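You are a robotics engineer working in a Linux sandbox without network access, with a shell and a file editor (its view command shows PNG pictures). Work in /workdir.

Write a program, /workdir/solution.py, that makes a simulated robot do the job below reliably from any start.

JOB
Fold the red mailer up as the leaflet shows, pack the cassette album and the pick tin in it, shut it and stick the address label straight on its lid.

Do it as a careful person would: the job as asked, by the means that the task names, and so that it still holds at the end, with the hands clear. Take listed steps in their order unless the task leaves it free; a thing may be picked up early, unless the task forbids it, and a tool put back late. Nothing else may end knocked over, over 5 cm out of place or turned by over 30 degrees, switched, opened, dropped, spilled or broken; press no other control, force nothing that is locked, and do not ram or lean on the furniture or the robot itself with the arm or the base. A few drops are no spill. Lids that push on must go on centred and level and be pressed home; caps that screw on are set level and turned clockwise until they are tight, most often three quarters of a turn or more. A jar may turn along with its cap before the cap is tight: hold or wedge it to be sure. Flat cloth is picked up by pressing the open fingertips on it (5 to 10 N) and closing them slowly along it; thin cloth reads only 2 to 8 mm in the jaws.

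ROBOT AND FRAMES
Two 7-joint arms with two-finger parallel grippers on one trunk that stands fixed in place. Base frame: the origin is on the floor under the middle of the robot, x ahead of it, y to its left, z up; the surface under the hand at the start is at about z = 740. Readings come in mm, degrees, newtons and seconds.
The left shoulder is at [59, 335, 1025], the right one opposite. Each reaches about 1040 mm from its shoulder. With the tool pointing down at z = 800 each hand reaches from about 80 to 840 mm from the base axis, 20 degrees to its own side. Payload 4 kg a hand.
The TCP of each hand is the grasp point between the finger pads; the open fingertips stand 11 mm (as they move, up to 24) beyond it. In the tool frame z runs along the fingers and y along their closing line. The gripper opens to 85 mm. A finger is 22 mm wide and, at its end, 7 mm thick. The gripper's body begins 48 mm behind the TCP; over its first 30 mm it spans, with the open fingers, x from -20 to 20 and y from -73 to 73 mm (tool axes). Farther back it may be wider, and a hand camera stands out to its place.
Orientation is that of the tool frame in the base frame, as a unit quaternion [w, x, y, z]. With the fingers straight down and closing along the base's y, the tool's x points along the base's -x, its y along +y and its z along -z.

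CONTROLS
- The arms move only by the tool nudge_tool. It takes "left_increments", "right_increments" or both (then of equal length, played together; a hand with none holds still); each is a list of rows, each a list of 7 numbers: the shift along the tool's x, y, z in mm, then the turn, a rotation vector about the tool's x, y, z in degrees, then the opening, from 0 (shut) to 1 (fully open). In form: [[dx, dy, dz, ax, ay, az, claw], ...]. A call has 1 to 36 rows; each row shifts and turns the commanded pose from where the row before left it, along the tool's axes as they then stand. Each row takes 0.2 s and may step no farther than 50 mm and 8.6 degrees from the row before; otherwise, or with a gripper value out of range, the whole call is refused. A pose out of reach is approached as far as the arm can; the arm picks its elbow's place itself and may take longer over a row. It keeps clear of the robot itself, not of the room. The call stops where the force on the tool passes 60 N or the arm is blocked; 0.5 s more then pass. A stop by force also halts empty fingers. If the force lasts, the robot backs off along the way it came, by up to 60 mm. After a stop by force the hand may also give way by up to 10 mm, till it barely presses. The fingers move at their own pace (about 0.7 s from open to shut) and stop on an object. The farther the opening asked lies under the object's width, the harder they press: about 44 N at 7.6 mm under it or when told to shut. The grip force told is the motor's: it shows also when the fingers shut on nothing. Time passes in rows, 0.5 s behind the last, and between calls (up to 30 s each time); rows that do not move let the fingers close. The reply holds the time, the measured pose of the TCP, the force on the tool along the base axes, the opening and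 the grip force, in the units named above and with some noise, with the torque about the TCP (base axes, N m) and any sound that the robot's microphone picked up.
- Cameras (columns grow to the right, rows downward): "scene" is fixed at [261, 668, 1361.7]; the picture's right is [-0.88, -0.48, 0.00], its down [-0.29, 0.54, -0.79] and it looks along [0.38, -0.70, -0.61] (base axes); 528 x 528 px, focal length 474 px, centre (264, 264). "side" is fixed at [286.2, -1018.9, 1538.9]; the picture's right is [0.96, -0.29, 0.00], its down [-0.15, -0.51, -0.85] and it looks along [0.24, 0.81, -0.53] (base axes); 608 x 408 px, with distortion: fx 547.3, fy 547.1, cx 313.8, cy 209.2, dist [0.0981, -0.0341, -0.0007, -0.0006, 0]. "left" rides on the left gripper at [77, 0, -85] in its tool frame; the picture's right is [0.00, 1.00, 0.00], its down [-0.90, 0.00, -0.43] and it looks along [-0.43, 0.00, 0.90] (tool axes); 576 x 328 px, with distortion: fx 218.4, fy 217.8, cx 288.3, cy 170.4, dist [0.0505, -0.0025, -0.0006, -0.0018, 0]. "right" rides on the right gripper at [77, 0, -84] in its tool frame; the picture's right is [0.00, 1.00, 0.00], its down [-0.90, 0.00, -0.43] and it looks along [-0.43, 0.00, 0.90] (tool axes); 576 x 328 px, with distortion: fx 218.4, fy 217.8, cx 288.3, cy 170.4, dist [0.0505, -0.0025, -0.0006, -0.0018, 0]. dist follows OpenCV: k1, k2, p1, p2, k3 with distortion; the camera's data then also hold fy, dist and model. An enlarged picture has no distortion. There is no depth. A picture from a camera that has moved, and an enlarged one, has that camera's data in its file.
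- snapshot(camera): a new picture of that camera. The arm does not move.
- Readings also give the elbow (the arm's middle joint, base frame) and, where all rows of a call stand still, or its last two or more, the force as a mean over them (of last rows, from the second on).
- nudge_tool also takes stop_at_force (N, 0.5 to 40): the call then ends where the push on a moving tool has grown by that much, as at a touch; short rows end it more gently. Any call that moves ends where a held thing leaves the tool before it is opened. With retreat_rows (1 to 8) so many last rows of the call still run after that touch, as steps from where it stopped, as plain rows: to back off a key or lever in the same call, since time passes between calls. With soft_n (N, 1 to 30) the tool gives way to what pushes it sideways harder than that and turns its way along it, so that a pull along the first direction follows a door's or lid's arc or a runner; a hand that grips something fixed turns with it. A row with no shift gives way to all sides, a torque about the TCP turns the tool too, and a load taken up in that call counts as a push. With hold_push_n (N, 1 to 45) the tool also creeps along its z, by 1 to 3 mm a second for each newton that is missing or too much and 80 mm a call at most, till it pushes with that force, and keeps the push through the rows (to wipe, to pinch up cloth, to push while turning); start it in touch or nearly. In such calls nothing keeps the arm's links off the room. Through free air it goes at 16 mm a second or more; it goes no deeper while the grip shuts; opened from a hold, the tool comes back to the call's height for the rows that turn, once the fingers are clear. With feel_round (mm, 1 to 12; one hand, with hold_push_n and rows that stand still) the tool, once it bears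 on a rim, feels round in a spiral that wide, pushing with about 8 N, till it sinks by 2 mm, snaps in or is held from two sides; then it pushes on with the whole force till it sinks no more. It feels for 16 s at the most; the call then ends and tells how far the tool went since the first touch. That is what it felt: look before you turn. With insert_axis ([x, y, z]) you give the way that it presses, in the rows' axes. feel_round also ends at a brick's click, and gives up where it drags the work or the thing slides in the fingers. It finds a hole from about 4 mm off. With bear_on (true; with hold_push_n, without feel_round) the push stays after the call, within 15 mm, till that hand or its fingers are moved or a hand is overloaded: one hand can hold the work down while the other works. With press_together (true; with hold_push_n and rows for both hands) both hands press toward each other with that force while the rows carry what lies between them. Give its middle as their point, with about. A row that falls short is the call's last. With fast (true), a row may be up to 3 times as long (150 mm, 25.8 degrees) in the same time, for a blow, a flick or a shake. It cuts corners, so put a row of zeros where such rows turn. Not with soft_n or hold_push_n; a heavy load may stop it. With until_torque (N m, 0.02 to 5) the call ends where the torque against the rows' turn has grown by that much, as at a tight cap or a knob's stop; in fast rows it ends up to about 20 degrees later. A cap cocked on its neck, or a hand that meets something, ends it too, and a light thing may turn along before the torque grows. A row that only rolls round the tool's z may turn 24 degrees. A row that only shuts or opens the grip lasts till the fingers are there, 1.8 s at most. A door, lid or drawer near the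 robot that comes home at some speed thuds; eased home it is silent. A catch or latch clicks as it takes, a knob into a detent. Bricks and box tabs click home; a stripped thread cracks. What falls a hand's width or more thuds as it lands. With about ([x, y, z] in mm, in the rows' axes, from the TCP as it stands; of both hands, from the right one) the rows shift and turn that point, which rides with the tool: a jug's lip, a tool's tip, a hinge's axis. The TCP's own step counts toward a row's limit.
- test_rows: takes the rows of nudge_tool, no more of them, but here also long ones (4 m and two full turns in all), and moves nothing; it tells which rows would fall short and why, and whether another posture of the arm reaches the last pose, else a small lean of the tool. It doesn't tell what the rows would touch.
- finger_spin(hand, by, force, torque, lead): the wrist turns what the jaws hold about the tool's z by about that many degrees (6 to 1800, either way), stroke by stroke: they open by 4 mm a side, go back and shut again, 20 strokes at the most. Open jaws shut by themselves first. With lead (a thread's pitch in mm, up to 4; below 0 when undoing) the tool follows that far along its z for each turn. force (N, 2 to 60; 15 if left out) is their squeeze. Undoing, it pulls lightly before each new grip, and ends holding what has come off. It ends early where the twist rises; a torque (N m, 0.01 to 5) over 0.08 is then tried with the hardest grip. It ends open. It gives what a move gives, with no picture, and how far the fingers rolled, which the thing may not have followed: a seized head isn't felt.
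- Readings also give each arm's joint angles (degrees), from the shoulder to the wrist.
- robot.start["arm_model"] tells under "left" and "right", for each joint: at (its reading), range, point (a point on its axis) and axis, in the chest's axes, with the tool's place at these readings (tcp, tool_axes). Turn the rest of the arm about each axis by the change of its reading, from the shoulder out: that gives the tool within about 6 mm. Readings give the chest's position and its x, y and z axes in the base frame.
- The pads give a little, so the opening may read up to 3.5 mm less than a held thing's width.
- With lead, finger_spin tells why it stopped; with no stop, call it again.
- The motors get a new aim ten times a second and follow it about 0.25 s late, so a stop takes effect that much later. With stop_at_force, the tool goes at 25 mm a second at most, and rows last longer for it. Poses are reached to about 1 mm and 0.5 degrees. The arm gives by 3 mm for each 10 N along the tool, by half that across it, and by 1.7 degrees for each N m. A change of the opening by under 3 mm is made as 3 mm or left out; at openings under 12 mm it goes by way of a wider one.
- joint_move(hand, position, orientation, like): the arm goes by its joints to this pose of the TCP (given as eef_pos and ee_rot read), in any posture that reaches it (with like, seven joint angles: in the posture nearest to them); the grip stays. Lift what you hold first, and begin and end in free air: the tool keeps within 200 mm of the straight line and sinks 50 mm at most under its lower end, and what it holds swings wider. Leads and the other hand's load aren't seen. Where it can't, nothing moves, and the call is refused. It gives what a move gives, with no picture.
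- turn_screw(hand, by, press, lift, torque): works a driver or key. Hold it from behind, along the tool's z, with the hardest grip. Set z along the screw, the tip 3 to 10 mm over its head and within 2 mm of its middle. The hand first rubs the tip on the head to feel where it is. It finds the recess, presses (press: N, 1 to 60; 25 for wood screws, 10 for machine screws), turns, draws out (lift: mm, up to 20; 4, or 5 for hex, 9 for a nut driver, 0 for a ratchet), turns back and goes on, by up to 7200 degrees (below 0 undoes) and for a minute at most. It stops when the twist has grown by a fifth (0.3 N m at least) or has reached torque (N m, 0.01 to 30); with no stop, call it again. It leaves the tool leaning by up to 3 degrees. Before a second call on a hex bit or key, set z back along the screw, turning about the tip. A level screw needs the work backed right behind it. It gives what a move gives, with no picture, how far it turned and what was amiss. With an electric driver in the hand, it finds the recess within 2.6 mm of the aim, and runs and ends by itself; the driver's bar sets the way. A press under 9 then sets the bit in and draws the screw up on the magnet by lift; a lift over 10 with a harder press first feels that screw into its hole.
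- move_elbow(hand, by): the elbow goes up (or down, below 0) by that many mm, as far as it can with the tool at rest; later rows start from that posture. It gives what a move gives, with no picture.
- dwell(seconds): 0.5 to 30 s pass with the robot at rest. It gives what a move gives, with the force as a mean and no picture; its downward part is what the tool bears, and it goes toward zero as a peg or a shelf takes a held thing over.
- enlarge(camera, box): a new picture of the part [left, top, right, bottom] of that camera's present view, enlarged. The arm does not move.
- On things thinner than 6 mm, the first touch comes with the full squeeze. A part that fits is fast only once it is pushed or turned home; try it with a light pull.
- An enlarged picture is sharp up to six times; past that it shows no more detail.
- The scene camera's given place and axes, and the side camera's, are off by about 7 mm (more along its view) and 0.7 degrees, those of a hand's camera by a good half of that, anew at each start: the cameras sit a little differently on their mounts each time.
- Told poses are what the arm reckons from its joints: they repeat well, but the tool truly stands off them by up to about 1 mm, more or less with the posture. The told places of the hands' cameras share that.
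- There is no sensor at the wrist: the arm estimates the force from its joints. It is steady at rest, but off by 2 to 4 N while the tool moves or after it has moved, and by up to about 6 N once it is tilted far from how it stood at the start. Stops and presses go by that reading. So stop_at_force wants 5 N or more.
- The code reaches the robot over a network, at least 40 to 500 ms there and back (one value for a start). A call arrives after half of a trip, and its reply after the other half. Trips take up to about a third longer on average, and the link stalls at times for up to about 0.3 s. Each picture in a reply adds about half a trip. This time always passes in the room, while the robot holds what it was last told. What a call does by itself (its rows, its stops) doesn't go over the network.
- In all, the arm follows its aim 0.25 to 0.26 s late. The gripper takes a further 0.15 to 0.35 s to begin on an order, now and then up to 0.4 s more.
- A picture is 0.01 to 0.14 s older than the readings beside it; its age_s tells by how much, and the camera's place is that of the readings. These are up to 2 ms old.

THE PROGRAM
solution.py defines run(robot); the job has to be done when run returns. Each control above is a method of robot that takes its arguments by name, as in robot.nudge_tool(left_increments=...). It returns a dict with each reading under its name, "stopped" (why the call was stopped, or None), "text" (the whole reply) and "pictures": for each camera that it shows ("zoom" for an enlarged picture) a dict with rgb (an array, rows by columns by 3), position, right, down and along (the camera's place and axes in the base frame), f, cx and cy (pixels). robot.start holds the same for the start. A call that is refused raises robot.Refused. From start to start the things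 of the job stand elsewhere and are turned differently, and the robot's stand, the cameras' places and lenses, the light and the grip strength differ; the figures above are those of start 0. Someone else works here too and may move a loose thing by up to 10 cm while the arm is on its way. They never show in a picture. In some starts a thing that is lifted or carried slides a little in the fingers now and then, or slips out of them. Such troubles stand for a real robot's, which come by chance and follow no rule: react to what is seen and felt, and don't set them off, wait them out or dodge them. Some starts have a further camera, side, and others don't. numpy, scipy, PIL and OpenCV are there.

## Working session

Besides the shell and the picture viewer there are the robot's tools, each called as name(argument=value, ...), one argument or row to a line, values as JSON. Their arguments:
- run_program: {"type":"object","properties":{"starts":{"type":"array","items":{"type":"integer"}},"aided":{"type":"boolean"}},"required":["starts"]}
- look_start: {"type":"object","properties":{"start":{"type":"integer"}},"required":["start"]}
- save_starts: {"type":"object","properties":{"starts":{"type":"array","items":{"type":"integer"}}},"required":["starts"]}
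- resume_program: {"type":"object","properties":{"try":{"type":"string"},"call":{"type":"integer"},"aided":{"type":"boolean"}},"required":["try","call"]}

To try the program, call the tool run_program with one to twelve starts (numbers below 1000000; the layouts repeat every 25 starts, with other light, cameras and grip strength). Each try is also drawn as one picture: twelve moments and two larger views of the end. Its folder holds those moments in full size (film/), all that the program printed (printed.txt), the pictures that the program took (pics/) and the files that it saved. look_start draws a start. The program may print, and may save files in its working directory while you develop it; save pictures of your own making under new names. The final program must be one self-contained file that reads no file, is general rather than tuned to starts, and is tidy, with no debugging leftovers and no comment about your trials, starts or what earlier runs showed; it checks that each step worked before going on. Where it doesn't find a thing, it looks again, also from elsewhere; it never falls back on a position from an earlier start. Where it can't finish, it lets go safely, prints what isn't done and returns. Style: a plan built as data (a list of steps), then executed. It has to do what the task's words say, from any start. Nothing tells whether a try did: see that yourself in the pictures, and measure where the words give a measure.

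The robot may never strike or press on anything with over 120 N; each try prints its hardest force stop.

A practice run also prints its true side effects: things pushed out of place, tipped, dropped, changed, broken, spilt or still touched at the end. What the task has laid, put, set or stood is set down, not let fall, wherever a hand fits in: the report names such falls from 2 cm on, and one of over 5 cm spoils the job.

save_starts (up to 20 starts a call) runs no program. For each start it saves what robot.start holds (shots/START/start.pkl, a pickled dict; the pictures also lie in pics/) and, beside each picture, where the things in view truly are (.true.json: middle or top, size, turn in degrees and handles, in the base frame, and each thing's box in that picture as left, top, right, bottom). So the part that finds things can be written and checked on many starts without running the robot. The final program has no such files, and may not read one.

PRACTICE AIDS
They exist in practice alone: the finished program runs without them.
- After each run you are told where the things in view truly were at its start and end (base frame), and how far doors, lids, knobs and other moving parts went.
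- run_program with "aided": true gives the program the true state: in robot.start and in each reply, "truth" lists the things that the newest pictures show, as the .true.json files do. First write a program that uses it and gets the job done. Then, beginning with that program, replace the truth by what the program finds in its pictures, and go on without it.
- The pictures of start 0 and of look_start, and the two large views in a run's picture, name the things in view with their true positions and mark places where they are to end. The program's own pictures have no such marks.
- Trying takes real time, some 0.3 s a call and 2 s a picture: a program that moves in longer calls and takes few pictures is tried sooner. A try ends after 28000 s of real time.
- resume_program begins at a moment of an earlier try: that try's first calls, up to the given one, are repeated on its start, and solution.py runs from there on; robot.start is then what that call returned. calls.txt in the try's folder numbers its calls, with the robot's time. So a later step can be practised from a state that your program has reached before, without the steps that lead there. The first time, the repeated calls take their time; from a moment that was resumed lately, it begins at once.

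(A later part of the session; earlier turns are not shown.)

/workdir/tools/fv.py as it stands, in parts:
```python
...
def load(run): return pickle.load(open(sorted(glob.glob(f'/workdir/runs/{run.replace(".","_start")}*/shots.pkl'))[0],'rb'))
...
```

```bash
cd /workdir && cat src/e_pack.py src/f_shut.py src/g_label.py src/z_plan.py
```

```text
from d_fold import *


# ---------------------------------------------------------------------------------------------
# Packing.  A thing's frame has y along its length.  To reach far, the hand may tilt (the wrist
# comes toward the robot) and roll (the wrist goes along the thing).
# ---------------------------------------------------------------------------------------------

Item = namedtuple('Item', 'lying packed width floor')
ITEMS = {'cassette': Item(CASSETTE_LYING, CASSETTE_PACKED, 69, 3), 'tin': Item(TIN, TIN, 53, 20)}
LID_BACK = {'back': 84, 'lid': -35}


def across(roll):
    return lean('left', roll, 0, 90)


def tilted_cassette(angle, roll, gap, lift=0.0):
    """Fingers on the faces of the standing cassette, which leans on its near edge by an angle."""
    return Frame(vec(-8.5, 0, lift), rot(Y, -angle)) * Pose(vec(8.5, 0, 47), across(roll), gap)


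def laying_path(roll):
    """Leans the cassette far over, then lowers its top on the lower finger and draws that out."""
    def lower_finger(x, z, angle):
        return Frame((x, 0, z + abs(roll) / 10), rot(Y, -angle)) * Pose(11 * X, across(roll), 22)

    return ([tilted_cassette(62, roll, gap, lift) for gap, lift in ((8, 8), (8, 0), (22, 0))]
            + [lower_finger(*spot) for spot in ((-63.5, 24, 62), (-70.5, 10, 45), (-88.5, 10, 45), (-108, 100, 45))])


def over_item(width, tilt=0.0, roll=0.0):
    """Fingers at the sides of a flat thing, with their tips just clear of what it lies on."""
    return Frame(vec(-width / 2, 0, 0), rot(Y, -tilt)) * Pose(vec(width / 2, 0, 4 + abs(roll) / 8), across(roll), width)


def packing_spot(job):
    """A place well on the table where the opened box is out of the hands' way."""
    grips = [place(state) * (tilted_cassette(15, 0, 75) if shape is CASSETTE_STANDING else over_item(85))
             for name, (shape, state) in job.things.items() if name in ITEMS]
    hands = np.vstack([sweep([pose.moved(0, 0, 100), pose]).reshape(-1, 4) for pose in grips])
    things = Room(job.obstacles())

    def merit(state):
        points = mailer_points(state)
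        return min(35, things.tree.query(points)[0].min(), Room([points]).clearance(hands)) - abs(state['y'] + 10) / 12

    return max(({**job.mailer, **LID_BACK, 'x': job.edge_at(y) + 80, 'y': y, 'yaw': 0} for y in range(-140, 101, 10)), key=merit)


def move_inward(job):
    """The right hand, which has the wall, slides the box away from the table's edge."""
    spot, held = packing_spot(job), job.rig.told['right']
    wall = Pose(job.box.local(held.tip), job.box.axes.T @ held.axes)
    job.go('right', [wall.moved(0, 0, 7)], mm=3)
    job.mailer.update({key: spot[key] for key in ('x', 'y', 'yaw')})
    job.go('right', [wall.moved(0, 0, 7), wall], mm=8, deg=2)
    job.measure(['left'], {'back': 3, 'lid': 4})
    if job.edge_u() > -62:
        raise Failed("the box still hangs over the table's edge")


def lean_lid_back(job):
    """Bends the lid back, so that a hand has room over the box."""
    def pushed(angle):
        frame = fold({'back': 85, 'lid': angle})['lid']
        return touching(lean('left', 25, 25), frame((175, 35, 3)), -frame.axes[:, 2])

    start = max(20, job.mailer['lid'] + 20)
    path = [pushed(start).moved(-20, 50, 30)] + [pushed(angle) for angle in np.linspace(start, -66, 10)]
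    job.reach('left', path)
    job.go('left', path[1:], mm=10)
    job.rig.wait(4)
    job.go('left', [pushed(-40), pushed(-20), pushed(0), pushed(0).moved(-40, 60, 60)])
    job.mailer.update(LID_BACK)
    job.measure(['left'], {'back': 3, 'lid': 10})
    if job.mailer['lid'] > -22:
        raise Failed('the lid does not stay back')
    wall = job.rig.told['right'].moved(0, 0, 4)
    job.go('right', [wall.opened(gap) for gap in (0, 10, 20, 30, 30)] + [wall.opened(30).moved(0, 0, 80)], Frame())
    job.park('right')


def laying_spot(job, roll):
    """Free table near the cassette where it can be laid down and taken again from above."""
    state = job.things['cassette'][1]
    room = Room(job.obstacles(['cassette']) + [mailer_points(job.mailer)])
    lying = Frame(-43 * X)
    points = block(lying, 69, 109, 69)
    balls = np.vstack([sweep(laying_path(roll)).reshape(-1, 4), hand_balls(lying * over_item(69).jaws(85)),
                       np.column_stack([points, np.zeros(len(points))])])

    def merit(spot):
        frame = on_table(*spot)
        return (min(30, room.clearance(np.column_stack([frame(balls[:, :3]), balls[:, 3]])))
                - np.hypot(spot[0] - state['x'], spot[1] - state['y']) / 25 - abs(spot[2]) / 10)

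    near = int(job.edge_at(250)) + 130
    return on_table(*max(((x, y, yaw) for x in range(760, near, -25) for y in range(80, 440, 25) for yaw in (-20, 0, 20)), key=merit))


def holds(job, width):
    return abs(job.rig.gap('left') - width + 1) < 4


def back_out(job, gap):
    """Opens the left hand where it is and lifts it straight up."""
    job.grip('left', gap)
    job.go('left', [job.rig.told['left'].at_height(TABLE + 75)], Frame(), mm=12)
    job.go('left', [job.rig.told['left'].moved(-10, 0, 60)], Frame())


def lay_down(job, state):
    here = place(state)
    leans = ((0, 0), (12, 0), (12, 15), (12, -15), (24, 0), (24, 15), (24, -15), (24, 30), (24, -30))
    tilt, roll = job.easiest('left', {way: [here * tilted_cassette(*way, 75, lift) for lift in (70, 0)] for way in leans})
    there, path, grip = laying_spot(job, roll), laying_path(roll), tilted_cassette(tilt, roll, 50 + tilt)
    job.reach('left', [here * grip.moved(0, 0, 70), here * grip] + [there * pose for pose in path], Frame())
    if not job.is_still_there('left', CASSETTE_STANDING, state) or job.feel('left', [here * grip], mm=10):
        return back_out(job, grip.gap)
    job.go('left', [grip.opened(gap) for gap in (*range(40 + tilt, 15, -8), 8, 8, 8)], here)
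    between = np.linspace(here.origin, there.origin, 12)
    lift = 8 if np.linalg.norm(between - place(job.things['tin'][1]).origin, axis=1).min() > 125 else 30
    way = [frame * tilted_cassette(tilt, roll, 8, lift) for frame in (here, there)] + [there * path[0]]
    if not (holds(job, 17) and job.carry('left', way, mm=25, deg=5) and holds(job, 17)):
        return back_out(job, 70)
    job.feel('left', [there * path[1]], mm=3)
    job.grip('left', 22)
    job.go('left', path[3:6], there, mm=3, deg=3)
    job.go('left', path[6:], there)
    job.things['cassette'] = CASSETTE_LYING, dict(zip(('x', 'y', 'yaw'), (*there(-43 * X)[:2], there.yaw)))


def lay_cassette(job):
    """The cassette stands on its edge, and is too tall for the box that way."""
    for _ in range(6):
        shape, state = job.find('cassette')
        if shape is CASSETTE_LYING:
            return state
        lay_down(job, state)
    raise Failed('the cassette does not lie down')


def is_packed(job, item):
    """Looks into the box from above."""
    views = [job.look('left', job.box((0, v, 20)), 270, job.box.axes @ across(12 + v / 2)) for v in (-10, 20)]
    expected = {**{key: job.mailer[key] for key in ('x', 'y', 'yaw')}, 'z': item.floor}
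    fit = track(item.packed, expected, views, {'x': 8, 'y': 15, 'yaw': 8, 'z': 5})
    return fit.match > 0.5 and fit.count > 30 and fit.state['z'] < item.floor + 8


def put_in(job, item, state):
    """Takes a flat thing across its width, carries it low to the box and sets it down inside."""
    here = place(state)
    leans = ((0, 0), (0, 12), (0, -12), (6, 0), (6, 20), (6, -20), (12, 0), (12, 20), (12, -20))
    tilt, roll = job.easiest('left', {way: [here * over_item(item.width, *way).moved(0, 0, z) for z in (80, 0)] for way in leans})
    grip, level = over_item(item.width, tilt, roll), over_item(item.width, 0, roll).jaws(item.width - 8)
    beside, over, inside = (job.box * level.moved(*shift) for shift in ((-15, 165, 28), (0, 0, 64), (0, 0, item.floor)))
    job.reach('left', [here * grip.jaws(85).moved(0, 0, 55), here * grip, over], Frame())
    if not job.is_still_there('left', item.lying, state) or job.feel('left', [here * grip.jaws(85)], mm=10):
        return back_out(job, 85)
    job.go('left', [grip.jaws(item.width + more) for more in (6, 0, -4, -8, -8, -8)], here)
    way = [job.rig.told['left'].moved(0, 0, 28), beside, beside.moved(0, 0, 36), over, over.moved(0, 0, -20)]
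    if holds(job, item.width) and job.carry('left', way, mm=25) and holds(job, item.width):
        job.feel('left', [inside], mm=5)
    back_out(job, item.width + 5)


def pack(job, name):
    for _ in range(6):
        job.measure(['left'], {'back': 2, 'lid': 5})
        put_in(job, ITEMS[name], lay_cassette(job) if name == 'cassette' else job.find(name)[1])
        if is_packed(job, ITEMS[name]):
            del job.things[name]
            return
    raise Failed(f'the {name} is not in the box')
from e_pack import *


# ---------------------------------------------------------------------------------------------
# Shutting.  The lid's angle is 0 when it stands upright and 90 when it is shut.
# ---------------------------------------------------------------------------------------------

def lid_frame(angle):
    """Origin on the lid's crease, z along the lid, x out of its top."""
    return Frame((58.5, 0, 52.5), rot(Y, -angle))


def lid_angle(job):
    return job.mailer['back'] + job.mailer['lid'] - 90


def lid_grip(hand, angle, gap, out=0.0):
    return lid_frame(angle) * Pose(vec(0, SIDE[hand] * 32, 96), lean(hand, 68, 0, 90), gap).backed(out)


def wing_push(hand, angle):
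    axes = rot(Z, SIDE[hand] * 20) @ lean(hand, 68, 0, 90)
    return pushing(axes, f'{hand} wing', 158, SIDE[hand] * 107, {'back': 90, f'{hand} wing': angle}).moved(4.5, 0, 0)


def wing_pinch(angle, v, gap, off=-1.5):
    """The left hand's fingers either side of the lid and its folded wing."""
    return lid_frame(angle) * Pose(vec(off, v, 66 + (v - 52) * 0.27), lean('left', 75, 0, 90), gap)


def flap_guide(angle, bend):
    """The right hand's fingers on the outside of the tuck flap."""
    axes = lean('right', 20, np.interp(angle, [0, 65], [0, 28]))
    flap = lid_frame(angle) * Frame(104 * Z, rot(Y, -bend))
    push = -flap.axes[:, 0]
    corner = -11 * axes[:, 0] * np.interp(angle + bend, [60, 100], [-1, 1])
    return touching(axes, flap((1.5, 0, 28)) - corner + push * (corner @ push), push)


def lid_press(angle):
    frame = lid_frame(angle)
    return touching(lean('right', 20), frame((1.5, -10, 85)), -frame.axes[:, 0])


def hold_lid(job):
    """The right hand takes the lid by its upper corner and stands it upright."""
    job.measure(SIDE, {'back': 3, 'lid': 6})
    back = lid_angle(job)
    path = [lid_grip('right', back, 70, 130), lid_grip('right', back, 70)]
    upright = [lid_grip('right', angle, 0) for angle in np.linspace(back, 0, 10)]
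    job.reach('right', path + upright + [wing_push('right', angle) for angle in (-30, 60, 155)])
    job.go('right', path[1:], mm=15)
    job.go('right', [lid_grip('right', back, gap) for gap in (50, 35, 22, 14)])
    job.pinch('right', 'lid', 1.5, 4.5)
    job.go('right', upright, mm=6, deg=4)
    job.mailer['lid'] = 90 - job.mailer['back']
    job.measure(['left'], {'back': 3, 'lid': 4})


def bend_wing(job, hand, far, seconds, then=()):
    path = [wing_push(hand, -30).moved(0, SIDE[hand] * 90, 70)] + [wing_push(hand, a) for a in np.linspace(-30, far, 16)]
    job.reach(hand, path + list(then))
    job.go(hand, path[1:], mm=10)
    job.rig.wait(seconds)
    job.go(hand, [wing_push(hand, angle) for angle in range(130, 49, -20)] + [Pose(vec(25, SIDE[hand] * 125, 115), path[0].axes)])
    job.mailer[f'{hand} wing'] = 0.58 * far


def fold_left_wing(job):
    """Bends the wing in and pinches it flat on the lid; from here on the left hand has the lid."""
    bend_wing(job, 'left', 130, 0.5, [wing_pinch(0, 110, 34), wing_pinch(0, 52, 0), wing_pinch(72, 52, 0), wing_pinch(72, 100, 12)])
    job.go('left', [wing_pinch(0, v, 34, -12) for v in (110, 110, 110, 80, 54)], mm=8)
    job.go('left', [wing_pinch(0, 52, gap, 5 - gap / 2) for gap in (28, 22, 16, 8)] + [wing_pinch(0, 52, 0)] * 3, mm=5)
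    if not 4.5 < job.rig.gap('left') < 14:
        raise Failed('the left wing is not in the fingers')
    job.go('right', [lid_grip('right', 0, gap) for gap in (10, 20, 30)] + [lid_grip('right', 0, 30, 120)], mm=15)
    job.mailer['left wing'] = 170


def fold_right_wing(job):
    bend_wing(job, 'right', 155, 5)
    job.measure(['right'], {'back': 3, 'lid': 4, 'right wing': 12})


def shut_lid(job):
    """Both hands swing the lid down, the right one keeping the flap bent in till it is behind the front wall."""
    bend = [flap_guide(0, angle) for angle in np.linspace(-30, 118, 16)]
    way_in = [Pose(vec(*tip), lean('right', 20)) for tip in ((20, -170, 190), (110, -120, 220))]
    job.reach('right', way_in + bend + [flap_guide(72, 118)])
    job.go('right', way_in[1:] + bend[:1])
    job.go('right', bend[1:], mm=8)
    for angles, mm in ((range(4, 61, 4), 8), ((64, 68, 72), 4)):
        job.move({'left': [wing_pinch(angle, 52, 0) for angle in angles], 'right': [flap_guide(angle, 118) for angle in angles]}, mm=mm)
    last = flap_guide(72, 118)
    job.go('right', [last.moved(-10, 0, 4), last.moved(-22, 0, 10), Pose(vec(-80, -30, 110), last.axes)], mm=4)
    job.go('right', [Pose(vec(-40, -10, 125), lean('right', 20)), lid_press(60)])
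    job.go('right', [lid_press(73)], mm=4)
    job.go('left', [wing_pinch(72, 52, 12, -3)] * 3)
    job.go('left', [wing_pinch(72, v, 12, -3) for v in (66, 80, 100)], mm=5)
    job.go('right', [lid_press(angle) for angle in (80, 88, 91)], mm=3)
    job.go('left', [wing_pinch(60, 200, 12)])
    job.rig.wait(25)
    job.go('right', [lid_press(80)], mm=3)
    job.go('right', [lid_press(60), Pose(vec(0, -100, 150), lean('right', 20))], mm=15)
    job.mailer.update({'back': 86, 'lid': 94, 'flap': 95, 'left wing': 95, 'right wing': 95})
    job.measure(SIDE, {'back': 3, 'lid': 8})
    if lid_angle(job) < 86:
        raise Failed('the lid does not stay shut')
from f_shut import *


# ---------------------------------------------------------------------------------------------
# The label.  Its frame has y along its long side; the edge at -x hangs over the feeder.
# ---------------------------------------------------------------------------------------------

LID_MIDDLE = vec(4, 0, 54)
PEEL = ((0, 4, 18), (2, 10, 28), (6, 20, 35), (13, 35, 35), (22, 52, 35), (33, 70, 35), (45, 95, 35), (45, 115, 30))


def label_grip(heading, gap):
    """Level fingers, one over the other, on the near right corner of the label."""
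    return Pose(vec(-10 - 11 * np.sin(np.radians(heading)), -32, 0), rot(Z, heading) @ aim(X, -Y), gap)


def pitched(pose, angle):
    """The fingers pointing down by an angle."""
    return pose._replace(axes=rot(-pose.axes[:, 0], angle) @ pose.axes)


def peeling_path(heading):
    grip = label_grip(heading, 30).moved(0, 0, -1)
    way_in = [pitched(pose, 8) for pose in (grip.backed(50).moved(0, 0, 120), grip.backed(50).moved(0, 0, 8), grip)]
    return way_in + [Frame(grip.tip + [0, y, z], rot(X, 8 - tilt)) * pitched(Pose(vec(0, 0, 0), grip.axes), 8) for y, z, tilt in PEEL]


def has_label(job):
    return 0.15 < job.rig.gap('right') < 2


def peel_label(job):
    """Takes the label by its overhanging corner and peels it off along its length."""
    shape, state = job.find('label')
    frame = shape.frames(state)[0]
    paths = {heading: [frame * pose for pose in peeling_path(heading)] for heading in (75, 60, 45, 30, 15)}
    job.label_heading = job.easiest('right', paths)
    path = paths[job.label_heading]
    job.reach('right', path, Frame())
    if not job.is_still_there('right', shape, state):
        raise Failed('the label has been moved')
    if not job.feel('right', path[1:3], mm=10):
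        job.go('right', [path[2].opened(gap) for gap in (20, 12, 6, 0, 0, 0)], Frame())
    if not has_label(job):
        job.go('right', path[2::-1], Frame(), mm=10)
        raise Failed('the label is not in the fingers')
    job.go('right', path[3:], Frame(), mm=4, deg=4)
    if not has_label(job):
        raise Failed('the label does not come off the feeder')


def see_label(job, height, slope):
    """Looks at the label over the middle of the lid.  Returns its frame, made level, in the mailer's."""
    middle = job.box(LID_MIDDLE + height * Z)
    views = [job.look('left', middle, 240, job.box.axes @ lean('left', *angles)) for angles in ((35, 0, 45), (25, 25, 0))]
    expected = {'x': middle[0], 'y': middle[1], 'yaw': job.box.yaw, 'z': middle[2] - TABLE, 'slope': slope}
    fit = track(LABEL, expected, views, {'x': 8, 'y': 8, 'yaw': 8, 'z': 4, 'slope': 5})
    if not fit.good:
        raise Failed('the label is not seen over the lid')
    return Frame(job.box.local(place(fit.state).origin), rot(Z, fit.state['yaw'] - job.box.yaw))


def on_lid(hand, u, v, height, out=20):
    return touching(lean(hand, out), LID_MIDDLE + [u, v, height], -Z)


def stick_label(job):
    """Lays the label's far end on the lid.  The left hand holds it down while the right one comes off the glue."""
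    grip = label_grip(job.label_heading, 0)

    def lowered(slope, height, tilt, gap=0.0, back=0.0):
        end = Frame(LID_MIDDLE + [0, 45, height], rot(X, -slope))
        return Pose(end(grip.backed(back).tip - [0, 45, 0]), rot(X, -tilt) @ grip.axes, gap)

    job.measure(['left'], {'back': 2, 'lid': 3})
    job.reach('right', [lowered(15, 70, 15), lowered(8.5, 0, 24)])
    job.go('right', [lowered(15, 25, 15)], mm=8)
    seen = see_label(job, 28, 24)
    back = rot(Z, -seen.yaw)
    aimed = job.box * Frame(LID_MIDDLE * [1, 1, 0] - back @ seen.origin, back)
    job.reach('left', [on_lid('left', 0, 60, 70), on_lid('left', 0, 14, 0)])
    job.go('right', [lowered(15, 25, 15), lowered(15, 6, 15), lowered(12, -1, 20)], aimed, mm=3)
    job.go('left', [on_lid('left', 0, 36, 14)], mm=15)
    job.go('left', [on_lid('left', 0, 36, -8)], mm=3)
    job.go('right', [lowered(9.5, 0, 24)], aimed, mm=3)
    job.go('left', [on_lid('left', 0, 12, -9)], mm=3)
    job.go('right', [lowered(10.5, 0, 24, 12)] * 4, aimed)
    job.go('right', [lowered(10.5, 0, 24, 12, back) for back in (8, 16, 30, 45)], aimed, mm=3)
    job.go('right', [lowered(10.5, 40, 24, 12, 110)], aimed, mm=15)
    job.go('left', [on_lid('left', 0, 12, 8)], mm=5)
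    job.go('left', [on_lid('left', 0, 60, 70)])


def smooth_label(job):
    """Strokes the label down, lane by lane, while the right hand keeps the box from sliding."""
    job.measure(['left'], {'back': 2, 'lid': 3})
    hold = on_lid('right', -5, -82, 0, 40)
    job.reach('right', [hold.backed(70), hold])
    job.go('right', [hold.moved(0, 0, 8)], mm=15)
    job.go('right', [hold.moved(0, 0, -9)], mm=3)
    job.reach('left', [on_lid('left', 0, 40, 50), on_lid('left', 0, -42, 0)])
    for u in (0, -20, 20):
        job.go('left', [on_lid('left', u, 40, 8)], mm=15)
        job.go('left', [on_lid('left', u, 40, -6), on_lid('left', u, -44, -6), on_lid('left', u, -42, 8)], mm=4)
    job.go('left', [on_lid('left', 0, 40, 70)])
    job.go('right', [hold.moved(0, 0, 8)], mm=4)
    job.go('right', [hold.backed(100)])
    job.measure(SIDE, {'back': 2, 'lid': 3})
    seen = see_label(job, 0, 0)
    if np.abs(seen.origin - LID_MIDDLE)[:2].max() > 12 or abs(seen.yaw) > 6:
        raise Failed('the label is not straight on the lid')


def withdraw(job):
    for hand in SIDE:
        job.park(hand)
from g_label import *


# ---------------------------------------------------------------------------------------------
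# The plan
# ---------------------------------------------------------------------------------------------

Step = namedtuple('Step', 'name action arguments tries', defaults=[(), 1])

PLAN = [
    Step('find the things', survey, tries=3),
    Step("bring the blank to the table's edge", drag_blank),
    Step('raise the front wall', raise_front_wall),
    Step('raise the back wall', raise_back_wall),
    Step('hold the back wall', clamp_back_wall),
    Step('fold the right ears in', fold_ears, ('right',)),
    Step('square the front wall', square_front_wall),
    Step('fold and lock the right wall', fold_side, ('right',)),
    Step('hold the right wall', change_hands),
    Step('fold the left ears in', fold_ears, ('left',)),
    Step('fold and lock the left wall', fold_side, ('left',)),
    Step('move the box in from the edge', move_inward),
    Step('lean the lid back', lean_lid_back, tries=2),
    Step('lay the cassette flat', lay_cassette),
    Step('pack the cassette', pack, ('cassette',)),
    Step('pack the tin', pack, ('tin',)),
    Step('hold the lid upright', hold_lid),
    Step("fold the lid's left wing in", fold_left_wing),
    Step("fold the lid's right wing in", fold_right_wing),
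    Step('tuck the flap in and shut the lid', shut_lid),
    Step('peel the label off', peel_label, tries=4),
    Step('stick the label on the lid', stick_label),
    Step('smooth the label down', smooth_label),
    Step('take the hands away', withdraw),
]


def carry_out(job, step):
    for tries_left in reversed(range(step.tries)):
        try:
            return step.action(job, *step.arguments)
        except Failed:
            if not tries_left:
                raise


def let_go(job):
    """Sets down what a hand still carries, opens both hands and draws them back."""
    rig = job.rig
    for hand in SIDE:
        rig.told[hand] = pose = rig.measured(hand, rig.told[hand].gap)
        if rig.gap(hand) > pose.gap + 4 and rig.gap(hand) > 14:
            job.feel(hand, [pose.moved(0, 0, TABLE - pose.tip[2])], mm=5)
        pose = rig.told[hand].jaws(min(85, rig.gap(hand) + 12))
        rig.move({hand: [pose] * 3})
        job.feel(hand, [pose.backed(90), pose.backed(90).moved(0, 0, 60)], mm=10)


def run(robot):
    job = Job(robot)
    for index, step in enumerate(PLAN):
        try:
            carry_out(job, step)
        except (Failed, robot.Refused) as reason:
            let_go(job)
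            print(f'Stopped: {reason}.  Not done:', '; '.join(step.name for step in PLAN[index:]))
            return
```

```bash
cd /workdir && cat tools/build.py; ls tools; cat tools/lg.sh; cat tools/ends.sh; ls src; cat src/*dev* 2>/dev/null
```

```text
"""build.py [dev [from-step [to-step]]]: joins src/ into solution.py"""
import sys,glob,re
parts=[open(f).read() for f in sorted(glob.glob('/workdir/src/[a-z]_*.py'))]
text=parts[0].rstrip()+'\n'+''.join('\n\n'+re.sub(r'^from \w+ import \*\n+','',p).rstrip()+'\n' for p in parts[1:])
if sys.argv[1:2]==['dev']:
    text+=f"\n\nARGS={sys.argv[2:]!r}\n"+open('/workdir/tools/devtail.py').read()
open('/workdir/solution.py','w').write(text)
__pycache__
build.py
cam.py
clear.py
devtail.py
drift.py
ends.sh
fv.py
geo.py
ik.py
kin.py
last.sh
lg.sh
off2.py
offline.py
sheet.py
summ.py
vt.py
#!/bin/bash
# lg.sh RUN[.START] [from-step [to-step]] : compact log
r=${1/./_start}; f=/workdir/runs/$r/log.txt; [ -f $f ] || f=$(ls -d /workdir/runs/$r*/log.txt | head -1)
awk -v a="${2:-0}" -v b="${3:-99}" '$3=="=="{s=$4} (s>=a&&s<=b)' $f | sed -E 's/ (RFE|RBE|RO|RR|RI|LFE|LBE|LO|LR|LI)=(8[6-9]|9[0-4])//g; s/^([0-9]+) [0-9]+s /\1 /; s/, /,/g; s/[a-z_]+:([0-9]+)\//\1\//; s/ [0-9.]+s$//' | cut -c1-${W:-230}
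#!/bin/bash
for f in /workdir/runs/$1*/log.txt; do echo "$(basename $(dirname $f)): $(grep -c FAILED $f) $(grep -a END $f | sed -E 's/ (RFE|RBE|RO|RR|RI|LFE|LBE|LO|LR|LI)=(8[6-9]|9[0-4])//g; s/\(old\)//g' | cut -c1-${W:-260})"; done
__pycache__
a_base.py
b_see.py
c_job.py
d_fold.py
e_pack.py
f_shut.py
g_label.py
z_plan.py
```

```bash
cd /workdir && cat tools/devtail.py; cat tools/fv.py; cat tools/offline.py; nproc; ls runs | tail -15; du -sh runs
```

```text
# ---- development only ----
import pickle,os,sys,time,json,traceback,glob
np.set_printoptions(precision=1,suppress=True,linewidth=200)
class Spy:
    def __init__(s,robot): s.robot=robot;s.start=robot.start;s.Refused=robot.Refused;s.n=0;s.T={};s.fresh=[];s.t=0;s.take(robot.start)
    def take(s,r):
        s.fresh=[t['name'] for t in r.get('truth') or []];s.T.update({t['name']:t for t in r.get('truth') or []});s.t=r.get('time_s',s.t)
    def __getattr__(s,k):
        def call(**kw):
            r=getattr(s.robot,k)(**kw);s.n+=1;s.take(r);return r
        return call
NAMES={'front':'front wall','back':'back wall','lid':'lid','flap':'tuck flap'}
for _h in SIDE: NAMES.update({f'{_h} {a}':f'{_h} {b}' for a,b in(('front ear','front ear'),('back ear','back ear'),('wing','lid wing'),('outer','outer wall'),('ridge','wall top'),('inner','inner wall'))})
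def short(k): return {'front':'FW','back':'BW','lid':'L','flap':'TF'}.get(k,k) if ' ' not in k else ''.join(w[0] for w in k.split()).upper()
def true_mailer(spy):
    m=spy.T.get('red mailer')
    if not m: return {}
    return dict(x=m['centre'][0],y=m['centre'][1],yaw=m['yaw']+90,**{k:spy.T['red mailer '+v]['now'] for k,v in NAMES.items() if 'red mailer '+v in spy.T})
def truth_line(spy):
    t=true_mailer(spy)
    if not t: return ''
    m=spy.T['red mailer']
    return f"T({t['x']:.0f},{t['y']:.0f},{t['yaw']:.0f}"+(f" z{m['centre'][2]-741:.0f} t{m['tilt']}" if m['tilt']>1 else '')+') '+' '.join(f'{short(k)}={v:.0f}' for k,v in t.items() if k in NAMES and abs(v)>2.5 and 'red mailer '+NAMES[k] in spy.fresh)
TRUE={'cassette':'cassette album','tin':'pick tin','label':'address label'}
def thing_line(spy,name):
    t=spy.T.get(TRUE[name]);return f"{name}{'' if TRUE[name] in spy.fresh else '(old)'}{[round(v) for v in t['centre']]} y{wrap(t['yaw']+90,180):.0f} t{t['tilt']}" if t else ''
def run(robot):
    spy=Spy(robot);log=open('log.txt','w');shots=[];opts=dict(a.split('=') for a in ARGS)
    def say(*a): print(f'{spy.n} {spy.t:.0f}s',*a,file=log,flush=True)
    first=0
    if 'arm_model' in robot.start and not robot.start.get('time_s'): job=Job(spy)
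    else:
        d=min((pickle.load(open(f,'rb')) for r in opts['from'].split(',') for f in glob.glob(f'/workdir/runs/{r.replace(".","_start")+("" if "." in r else "*")}/state*.pkl')),key=lambda d:abs(d['t']-robot.start.get('time_s',d['t']))+sum(np.abs(np.array(d['reply'][h+'_joint angles'])-robot.start[h+'_joint angles']).sum() for h in SIDE))
        spy.start=d['start'];job=Job(spy);first=d['index'];spy.n=d['n'];spy.T={**d['T'],**spy.T};job.rig.reply=robot.start;spy.t=d['t']
        job.rig.told={h:Pose(*p) for h,p in d['told'].items()}
        for k,(fix,table) in d['cams'].items(): job.cameras[k].fix,job.cameras[k].table=fix,table
        job.__dict__.update(d['rest']);job.mailer={**dict.fromkeys(PANELS,0.),**job.mailer};job.things={k:(THINGS[k].shapes[i],st) for k,(i,st) in d['things'].items()}
        first=[s.name for s in PLAN].index(d['name']) if d['name'] in [s.name for s in PLAN] else first
    def save(index):
        if not spy.n: return
        spy.dwell(seconds=0.5)
        pickle.dump(dict(index=index,name=PLAN[index].name if index<len(PLAN) else '',n=spy.n,t=spy.t,T=spy.T,start={k:(v if k!='pictures' else dict.fromkeys(v)) for k,v in spy.start.items()},reply=job.rig.reply,told={h:tuple(p) for h,p in job.rig.told.items()},
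            cams={k:(c.fix,c.table) for k,c in job.cameras.items()},things={k:(THINGS[k].shapes.index(s),st) for k,(s,st) in job.things.items()},
            rest={k:v for k,v in job.__dict__.items() if k not in('rig','cameras','things') and not callable(v)}),open(f'state{index:02d}.pkl','wb'))
    def wrapped(obj,name,after):
        f=getattr(obj,name)
        def g(*a,**k):
            r=f(*a,**k);after(r,a,k);return r
        setattr(obj,name,g)
    def where():
        fr=[f for f in traceback.extract_stack() if f.name not in('g','action','where','moved','move','go','run','carry_out','<listcomp>','fitted','<dictcomp>') and f.filename==traceback.extract_stack()[-1].filename]
        return '/'.join(f'{f.name}:{f.lineno}' for f in fr[:1]+fr[1:][-1:])
    def moved(r,a,k):
        w=where();rig=job.rig;quiet=('reach' in w and not r and all(np.abs(rig.force(h)).max()<6 for h in a[0]))
        if quiet: return
        box=job.box if job.mailer else Frame()
        hs=' '.join(f"{h[0]}{box.local(rig.measured(h).tip).round().astype(int).tolist()} F{rig.force(h).round().astype(int).tolist()} e{np.linalg.norm(rig.measured(h).tcp-rig.told[h].tcp):.0f} g{rig.gap(h):.1f}".replace(', ',',') for h in a[0])
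        heard=[l for l in rig.reply['text'].split('\n') if not l.startswith(('left','right','chest','time'))]
        say(w,hs,truth_line(spy),*[thing_line(spy,n) for n in TRUE if n in ' '.join(f.name+' '+(f.line or '') for f in traceback.extract_stack()[:-2])+current[0] and 'survey' not in w],r or '',heard or '')
    current=['']
    wrapped(job.rig,'move',moved)
    wrapped(job.rig,'swing',lambda r,a,k:say('swing',a[0],job.rig.joints(a[0])[0].round().astype(int).tolist(),job.rig.reply['stopped'] or ''))
    see=job.see
    def see2(camera):
        pic=spy.snapshot(camera=camera)['pictures'][camera];balls=np.vstack([job.rig.balls(h) for h in SIDE])
        v=View(job.cameras[camera],pic,balls);v.number=len(shots)
        shots.append(dict(cam=camera,n=spy.n,pic={**{k:x for k,x in pic.items() if k!='rgb'},'png':cv2.imencode('.png',np.ascontiguousarray(pic['rgb'][...,:3]))[1]},balls=balls,T=dict(spy.T),fresh=spy.fresh));return v
    job.see=see2;fits=[]
    g=globals();track0=g['track']
    def fitted(shape,expected,views,doubts,*a,**k):
        t0=time.time();f=track0(shape,expected,views,doubts,*a,**k);name=[n for n,v in g.items() if v is shape][0]
        fits.append(dict(shape=name,expected=dict(expected),views=[v.number for v in views],doubts=doubts,state=dict(f.state),cams={k:(c.fix,c.table) for k,c in job.cameras.items()},where=where(),true=true_mailer(spy)))
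        t=true_mailer(spy) if shape is MAILER else {}
        say(f'  FIT{len(fits)-1}',where().split('/')[0],name,' '.join(f"{k if k in('x','y','yaw','z') else short(k)}={f.state[k]:.1f}"+(f'({f.state[k]-t[k]:+.1f})' if k in t else '') for k in doubts),f'm={f.match:.2f} n={f.count}',*[thing_line(spy,n) for n in TRUE if n.upper() in name],f'{time.time()-t0:.1f}s');return f
    g['track']=fitted
    t0=time.time();result='all done'
    try:
        for index in range(first,min(len(PLAN),int(opts.get('to',99))+1)):
            step=PLAN[index];save(index);say(f'== {index} {step.name}');current[0]=step.name
            def action(*a,step=step):
                try: return step.action(*a)
                except Failed as e: say('FAILED',e,[f'{f.name}:{f.lineno}' for f in traceback.extract_tb(e.__traceback__)][1:]);raise
            carry_out(job,step._replace(action=action))
        save(index+1)
    except (Failed,robot.Refused) as e:
        result=f'failed at {index} {step.name}: {e}'
        if 'let_go' in g and 'letgo' in opts: let_go(job)
    except Exception: result='CRASH '+traceback.format_exc()[-600:]
    say('END',result,truth_line(spy),*[thing_line(spy,n) for n in TRUE]);print(result,f'{spy.t:.0f}s',f'real {time.time()-t0:.0f}s')
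    pickle.dump((shots,fits),open('shots.pkl','wb'))
"""fv.py run fit... : overlays of logged fits"""
import sys,glob;sys.path[:0]=['/workdir/src','/workdir/tools']
from vt import *
import z_plan
def load(run): return pickle.load(open(sorted(glob.glob(f'/workdir/runs/{run.replace(".","_start")}*/shots.pkl'))[0],'rb'))
def view(shot,cams):
    c=Camera(shot['cam'] in SIDE);c.fix,c.table=cams[shot['cam']]
    return View(c,{**shot['pic'],'rgb':cv2.imdecode(shot['pic']['png'],1)},shot['balls'])
def raw(shot): return cv2.imdecode(shot['pic']['png'],1)
if __name__=='__main__':
    shots,fits=load(sys.argv[1]);ims=[]
    for a in sys.argv[2:]:
        if a[0]=='s': ims.append(raw(shots[int(a[1:])]));continue
        f=fits[int(a.rstrip('r'))]
        for i in f['views']: ims.append(raw(shots[i]) if a[-1]=='r' else overlay(getattr(z_plan,f['shape']),f['state'],view(shots[i],f['cams'])))
    sheet(ims,2 if len(ims)<=4 else 3)
import sys;sys.path[:0]=['/workdir/src','/workdir/tools']
from z_plan import *
import geo,time
np.set_printoptions(precision=1,suppress=True,linewidth=200)
EDGES={}
class Fake:
    def __init__(s,n): s.start=geo.start(n)
def job_of(n):
    T=geo.truth(n);j=Job(Fake(n));st=lambda k:dict(x=T[k]['centre'][0],y=T[k]['centre'][1],yaw=T[k]['yaw']+90)
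    j.mailer=st('red mailer');j.things={'cassette':(CASSETTE_STANDING,st('cassette album')),'tin':(TIN,st('pick tin')),'label':(LABEL_ON_FEEDER,st('address label'))}
    vs=[View(j.cameras[k],p,np.vstack([j.rig.balls(h) for h in SIDE])) for k,p in j.rig.robot.start['pictures'].items() if k in('scene','side')]
    try: e=table_edge(vs)[1]
    except Exception: e=480
    j.edge=vec(0,480 if e<505 else 530);return j
if __name__=='__main__':
  for n in range(25):
    j=job_of(n);t=time.time();spot=work_spot(j);room=Room(j.obstacles());F=on_table(*spot)
    c=lambda path:round(float(room.clearance(sweep([F*p for p in path])).min()))if room.clearance(sweep([F*p for p in path])).min()<999 else 999
    blank=mailer_points({'x':0,'y':0,'yaw':0})-TABLE*Z
    r=drag_route(j,spot)
    print(n,spot[:2],'fork',c(fork_path(-13)),'clamp',c(clamp_path()),'ears',[c(ears_path(h)) for h in SIDE],'side',[c(sum(side_path(h,-13),[])) for h in SIDE],'blank',round(room.tree.query(F(blank))[0].min()),'drag',round(room.tree.query(j.box(blank))[0].min()),round(min(room.tree.query(on_table(*s)(blank))[0].min() for s in r)),round(time.time()-t,1))
2
074_start8
075_start8
076_start8
077_start8
078_start8
079_start0
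079_start1
079_start10
079_start2
079_start3
079_start4
079_start5
079_start6
079_start7
079_start9
756M	runs
```

```bash
cd /workdir && W=200 tools/lg.sh 079.9 12 19
```

```text
202 == 12 lean the lid back
204 lean_lid_back:1306 l[123,35,82] F[-3,-1,5] e1 g0.0 T(560,-10,-1) FW=87 BW=84 L=-60  
206 lean_lid_back:1308 l[13,95,183] F[-1,-1,3] e1 g0.0 T(558,-10,0) FW=87 BW=84 L=-34  
210   FIT17 lean_lid_back:1310 MAILER x=559.0(+1.0) y=-10.6(-0.6) yaw=-0.1(-0.1) BW=84.3(+0.4) L=-34.2(-0.6) m=0.94 n=497
211 lean_lid_back:1314 r[-11,-85,105] F[0,-2,0] e1 g29.6 T(558,-11,0) FW=87 BW=84 L=-33  
213 == 13 lay the cassette flat
215 swing left [64,57,123,105,126,-83,26] 
219   FIT18 lay_cassette:1371 CASSETTE_STANDING x=807.0 y=332.9 yaw=31.8 m=1.00 n=173 cassette[808,332,774] y32 t0
221   FIT19 lay_cassette:1374 CASSETTE_STANDING x=807.0 y=332.7 yaw=31.3 m=0.52 n=71 cassette[808,332,774] y32 t0
222 1374/feel:824 l[239,339,47] F[0,0,1] e0 g60.9 T(558,-11,0) L=-33 cassette[808,332,774] y32 t0  
223 1374/lay_down:1355 l[239,339,48] F[0,0,-2] e0 g17.1 T(558,-11,0) L=-33 cassette[801,328,776] y32 t12  
224 1374/carry:828 l[154,416,37] F[2,-1,0] e0 g16.8 T(558,-11,0) cassette[724,404,771] y0 t62  
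225 1374/feel:824 l[154,416,30] F[1,0,2] e0 g16.8 T(558,-11,0) cassette[725,404,764] y0 t62  
226 1374/grip:831 l[154,416,30] F[1,-1,2] e0 g22.3 T(558,-11,0) cassette[724,404,763] y0 t64  
227 1374/lay_down:1363 l[120,416,18] F[1,0,1] e0 g22.0 T(558,-11,0) cassette[709,403,748] y-1 t90  
228 1374/lay_down:1364 l[100,416,108] F[1,-1,0] e1 g22.0 T(558,-11,0) cassette[709,403,748] y-1 t90  
232 swing left [41,12,67,106,135,-69,46] 
234   FIT20 lay_cassette:1371 CASSETTE_LYING x=709.2 y=404.0 yaw=-0.6 m=0.99 n=176 cassette[709,403,748] y-1 t90
235 == 14 pack the cassette
239   FIT21 pack:1405 MAILER x=558.7(+0.7) y=-11.1(-0.1) yaw=-0.0(-0.0) BW=84.8(+0.9) L=-34.1(-0.7) m=0.95 n=535
243   FIT22 pack:1406 CASSETTE_LYING x=709.0 y=404.2 yaw=-0.5 m=0.99 n=176 cassette[709,403,748] y-1 t90
245   FIT23 pack:1406 CASSETTE_LYING x=708.5 y=403.0 yaw=-0.4 m=0.98 n=88 cassette[709,403,748] y-1 t90
246 1406/feel:824 l[150,415,10] F[0,1,2] e1 g85.3 T(558,-11,0) cassette[709,403,748] y-1 t90  
247 1406/put_in:1396 l[150,415,4] F[-1,0,2] e1 g68.7 T(558,-11,0) cassette[709,402,749] y-1 t90  
248 1406/carry:828 l[0,-1,48] F[-1,0,0] e1 g68.7 T(558,-11,0) FW=87 BW=84 L=-33 cassette[559,-13,793] y0 t90  
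249 1406/feel:824 l[0,0,10] F[-3,1,7] e3 g68.7 T(558,-11,0 z3 t2) FW=87 BW=84 cassette[559,-13,755] y0 t90  
250 1406/grip:831 l[0,0,12] F[-2,0,2] e4 g74.5 T(561,-11,0) FW=86 BW=84 cassette[560,-13,752] y0 t90  
251 1406/back_out:1343 l[-1,0,75] F[-1,0,0] e1 g74.5 T(561,-11,0) FW=86 BW=84 L=-34 cassette[560,-13,751] y0 t90  
252 1406/back_out:1344 l[-9,0,136] F[1,0,1] e1 g74.5 T(561,-11,0) FW=86 BW=84 L=-34 cassette[560,-13,751] y0 t90  
256   FIT24 pack:1407 CASSETTE_PACKED x=559.2 y=-13.6 yaw=-0.1 z=-0.2 m=1.00 n=176 cassette[560,-13,751] y0 t90
257 == 15 pack the tin
261   FIT25 pack:1405 MAILER x=562.0(+1.0) y=-11.5(-0.5) yaw=0.1(+0.1) BW=85.0(+1.2) L=-34.9(-0.9) m=0.91 n=537
265   FIT26 pack:1406 TIN x=567.7 y=315.5 yaw=-6.1 m=1.00 n=124 tin[569,314,750] y-6 t0
267   FIT27 pack:1406 TIN x=568.4 y=312.8 yaw=-6.2 m=1.00 n=62 tin[569,314,750] y-6 t0
268 1406/feel:824 l[6,327,13] F[0,0,2] e1 g85.3 T(561,-11,0) FW=86 BW=84 L=-34 cassette[560,-13,751] y0 t90 tin[569,314,750] y-6 t0  
269 1406/put_in:1396 l[6,327,5] F[0,-1,6] e1 g52.8 T(561,-11,0) FW=86 BW=84 L=-34 cassette[560,-13,751] y0 t90 tin[567,314,750] y-6 t0  
270 1406/carry:828 l[0,-1,48] F[1,0,1] e1 g52.8 T(561,-11,0) FW=86 BW=84 L=-34 cassette[560,-13,751] y0 t90 tin[562,-13,793] y0 t1  
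271 1406/feel:824 l[0,0,24] F[0,0,3] e1 g52.8 T(561,-11,0) FW=86 BW=84 cassette[560,-13,751] y0 t90 tin[562,-13,770] y0 t0  
272 1406/grip:831 l[0,0,24] F[0,-1,2] e1 g58.0 T(561,-11,0) FW=86 BW=84 cassette[560,-13,751] y0 t90 tin[562,-13,770] y0 t0  
273 1406/back_out:1343 l[0,0,75] F[0,-1,0] e0 g58.0 T(561,-11,0) FW=86 BW=84 L=-34 cassette[560,-13,751] y0 t90 tin[562,-13,770] y0 t0  
274 1406/back_out:1344 l[-10,-1,135] F[0,0,0] e1 g57.7 T(561,-11,0) FW=86 BW=84 L=-34 cassette[560,-13,751] y0 t90 tin[562,-13,770] y0 t0  
278   FIT28 pack:1407 TIN x=561.0 y=-12.7 yaw=-0.3 z=15.4 m=0.99 n=124 tin[562,-13,770] y0 t0
279 == 16 hold the lid upright
283   FIT29 hold_lid:1456 MAILER x=562.0(+1.0) y=-11.0(+0.0) yaw=-0.3(-0.3) BW=85.6(+1.8) L=-35.6(-1.6) m=0.93 n=527
285 swing right [-5,37,30,102,-54,115,115] 
287 hold_lid:1461 r[113,-34,129] F[-2,-3,-2] e8 g70.5 T(561,-11,0) BW=84 L=-34  
288 hold_lid:1462 r[113,-33,129] F[0,-3,-2] e8 g13.6 T(561,-11,0) BW=84 L=-32  
289 1463/grip:831 r[113,-33,129] F[0,-2,-2] e8 g3.2 T(557,-11,-1 z2 t2) BW=84 L=-35  
290 hold_lid:1464 r[52,-33,152] F[-1,-2,-2] e8 g3.2 T(555,-10,-1 z3 t3) BW=84 L=3  
294   FIT30 hold_lid:1466 MAILER x=556.0(+1.0) y=-12.5(-2.5) yaw=-0.6(+0.4) BW=85.9(+2.0) L=2.9(-0.4) m=0.77 n=449
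295 == 17 fold the lid's left wing in
297 swing left [-19,25,14,115,109,-85,-39] 
299 1480/bend_wing:1472 l[30,65,105] F[-2,2,5] e1 g0.0 T(555,-14,0 z2 t2) BW=84 L=4 LW=125  
301 1480/bend_wing:1474 l[25,126,115] F[-2,-3,4] e1 g0.0 T(555,-10,0 z3 t2) L=3 LW=66  
302 fold_left_wing:1481 l[46,55,119] F[-4,1,6] e1 g34.5 T(555,-11,0 z3 t2) BW=84 L=3 LW=134  
303 fold_left_wing:1482 l[56,52,118] F[-5,-3,6] e1 g7.2 T(556,-9,-1 z3 t3) BW=84 L=3 LW=172  
304 fold_left_wing:1485 r[51,-144,196] F[-1,-1,-4] e8 g29.9 T(556,-9,-1 z3 t2) FW=86 BW=84 LW=172  
305 == 18 fold the lid's right wing in
307 swing right [-21,24,13,115,110,-86,-39] 
309 1490/bend_wing:1472 r[37,-55,106] F[-1,-4,-2] e1 g0.0 T(557,-6,0 z3 t2) L=3 LW=172 RW=138  
311 1490/bend_wing:1474 r[25,-126,115] F[-1,-1,-3] e1 g0.0 T(557,-9,0 z3 t3) LW=172 RW=81  
315   FIT31 fold_right_wing:1491 MAILER x=556.2(-0.8) y=-7.1(+1.9) yaw=-0.9(-0.9) BW=86.9(+3.0) L=0.3(-1.9) RW=91.9(+11.0) m=0.85 n=431
316 == 19 tuck the flap in and shut the lid
318 shut_lid:1499 r[87,0,178] F[0,-1,-2] e1 g0.0 T(557,-10,0 z3 t3) FW=86 BW=84 LW=172 RW=81  
319 shut_lid:1500 r[23,0,153] F[3,-3,6] e6 g0.0 T(552,-7,-2) BW=84 L=6 TF=108 LW=172 RW=81  
320 shut_lid:1502 l[6,52,99] F[6,1,31] e16 g16.8 r[-46,0,72] F[-2,-2,-1] e1 g0.0 T(547,-5,5) FW=86 L=42 TF=84 LW=172 RW=82 RR=96  
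321 shut_lid:1502 l[2,57,77] F[6,5,16] e10 g8.7 r[-54,-4,47] F[-7,-9,-8] e9 g0.0 T(572,-3,15 z9 t5) FW=86 BW=85 L=72 TF=48 LW=172  
322 shut_lid:1504 r[-79,-30,110] F[0,-3,-4] e1 g0.0 T(564,-4,11 z3 t2) FW=86 BW=85 L=75 TF=14 LW=172  
323 shut_lid:1505 r[-10,-9,103] F[0,-2,-2] e1 g0.0 T(563,-3,11) FW=86 L=76 TF=14 LW=172 RW=88  
324 shut_lid:1506 r[-19,-10,87] F[2,-2,2] e4 g0.0 T(562,-2,11) FW=86 L=76 TF=14 LW=172 RW=88  
325 shut_lid:1507 l[-5,52,72] F[-4,-2,12] e2 g11.3 T(561,-2,10) FW=86 L=77 TF=14 LW=172 RW=88  
326 shut_lid:1508 l[-18,98,74] F[-3,-6,5] e2 g11.9 T(554,24,12) L=77 TF=15 LW=156 RW=88  
327 shut_lid:1509 r[-22,-9,81] F[-4,-6,37] e26 g0.0 T(554,24,12) L=80 TF=15 LW=172 LR=95 LI=85 RW=88  
328 shut_lid:1510 l[-34,200,104] F[-2,-3,7] e0 g11.6 T(536,96,4) LW=104 LI=85 RW=86  
330 shut_lid:1512 r[-24,-10,73] F[1,-2,-1] e0 g0.0 T(536,96,4) LW=104 LI=85 RW=86  
331 shut_lid:1513 r[1,-100,150] F[0,-1,0] e1 g0.0 T(536,96,4) FW=86 BW=85 L=47 TF=15 LW=104 LI=85 RW=86  
335   FIT32 shut_lid:1515 MAILER x=563.4(+31.4) y=-1.8(-87.8) yaw=6.1(-0.9) BW=83.7(-1.2) L=94.5(+54.1) m=0.16 n=386
335   FIT33 shut_lid:1515 MAILER x=1030.2(+498.2) y=-69.6(-155.6) yaw=76.4(+69.4) BW=88.0(+3.1) L=87.0(+46.6) m=0.36 n=925
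339   FIT34 shut_lid:1515 MAILER x=544.3(+12.3) y=12.1(-73.9) yaw=5.3(-1.7) BW=88.9(+4.0) L=96.2(+55.8) m=0.25 n=406
339   FIT35 shut_lid:1515 MAILER x=532.2(+0.2) y=84.8(-1.2) yaw=7.1(+0.1) BW=83.8(-1.1) L=105.4(+65.0) m=0.64 n=370
341 swing left [-71,46,-107,113,61,52,131] 
345 swing right [-34,4,-24,113,146,-36,38] 
347   FIT36 shut_lid:1515 MAILER x=575.0(+43.0) y=-7.5(-93.5) yaw=-1.6(-8.6) BW=85.4(+0.5) L=93.8(+53.4) m=0.03 n=477
347   FIT37 shut_lid:1515 MAILER x=966.1(+434.1) y=-7.3(-93.3) yaw=1.1(-5.9) BW=92.5(+7.6) L=95.4(+55.0) m=0.36 n=943
351 swing right [-45,16,-30,104,142,-67,68] 
353   FIT38 shut_lid:1515 MAILER x=541.1(+9.1) y=14.9(-71.1) yaw=6.2(-0.8) BW=85.9(+1.0) L=94.4(+54.0) m=0.31 n=377
353   FIT39 shut_lid:1515 MAILER x=532.8(+0.8) y=86.6(+0.6) yaw=7.2(+0.2) BW=85.8(+0.9) L=95.0(+54.6) m=0.66 n=358
```

```bash
cd /workdir && sed -n 283,292p runs/079_start9/calls.txt | cut -c1-600; grep -a -n "e[4-9] \|e[1-9][0-9] " runs/079_start*/log.txt | grep -a "reach\|hold_lid\|look" | cut -c1-220 | head -30; python3 - <<'E'
import pickle,numpy as np
np.set_printoptions(precision=2,suppress=True,linewidth=200)
d=pickle.load(open('runs/079_start9/state17.pkl','rb'))
print(d['reply']['text'])
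print(d['told']['right'])
E
```

```text
283 643.5 s snapshot
284 645.5 s nudge_tool
285 652.3 s joint_move
286 655.4 s nudge_tool
287 657.9 s nudge_tool
288 659.4 s nudge_tool
289 660.5 s nudge_tool
290 665.0 s nudge_tool
291 666.0 s nudge_tool
292 666.1 s snapshot
runs/079_start9/log.txt:156:287 658s hold_lid:1461 r[113,-34,129] F[-2,-3,-2] e8 g70.5 T(561,-11,0) BW=84 L=-34 LR=90 RFE=89 RBE=89 RO=89 RR=89 RI=91  
runs/079_start9/log.txt:157:288 659s hold_lid:1462 r[113,-33,129] F[0,-3,-2] e8 g13.6 T(561,-11,0) BW=84 L=-32 LR=90 RFE=89 RBE=89 RO=89 RR=89 RI=91  
runs/079_start9/log.txt:158:289 660s hold_lid:1463/grip:831 r[113,-33,129] F[0,-2,-2] e8 g3.2 T(557,-11,-1 z2 t2) BW=84 L=-35 LR=90 RFE=89 RBE=89 RO=89 RR=89 RI=91  
runs/079_start9/log.txt:159:290 665s hold_lid:1464 r[52,-33,152] F[-1,-2,-2] e8 g3.2 T(555,-10,-1 z3 t3) BW=84 L=3 LR=90 RFE=89 RBE=89 RO=89 RR=89 RI=91  
time_s: 668.8
left_eef_pos: [598.2, 160.8, 933.7]
left_ee_rot: [-0.148, -0.354, 0.854, -0.353]
left_ft_force: [-3.3, -2.2, 3.4]
left_wrist_torque: [0.52, -0.21, 0.37]
left_finger_gap: 85.3
left_finger_force: 0.1
left_joint angles: [21.8, 50.5, 50.7, 83.9, 104.1, -94.8, -2.4]
left_elbow: [367.0, 216.1, 1288.9]
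right_eef_pos: [613.2, -66.5, 900.6]
right_ee_rot: [-0.394, 0.589, 0.583, 0.396]
right_ft_force: [-0.4, -2.3, -2.5]
right_wrist_torque: [0.56, 0.16, -0.18]
right_finger_gap: 3.2
right_finger_force: 18.6
right_joint angles: [-3.7, 56.4, -2.1, 84.0, -72.8, 73.2, 138.1]
right_elbow: [408.8, -358.1, 1258.0]
left joints allow a turn about the tool's z of: [180.0, -170.0]
chest position: [-0.1, -0.1, 1024.9]
chest axes: [[1.0, 0.0, 0.0], [0.0, 1.0, 0.0], [0.0, 0.0, 1.0]]
(array([620.34, -43.25, 888.5 ]), array([[ 0.  ,  1.  ,  0.  ],
       [ 0.37, -0.  ,  0.93],
       [ 0.93,  0.  , -0.37]]), 0.0)
```

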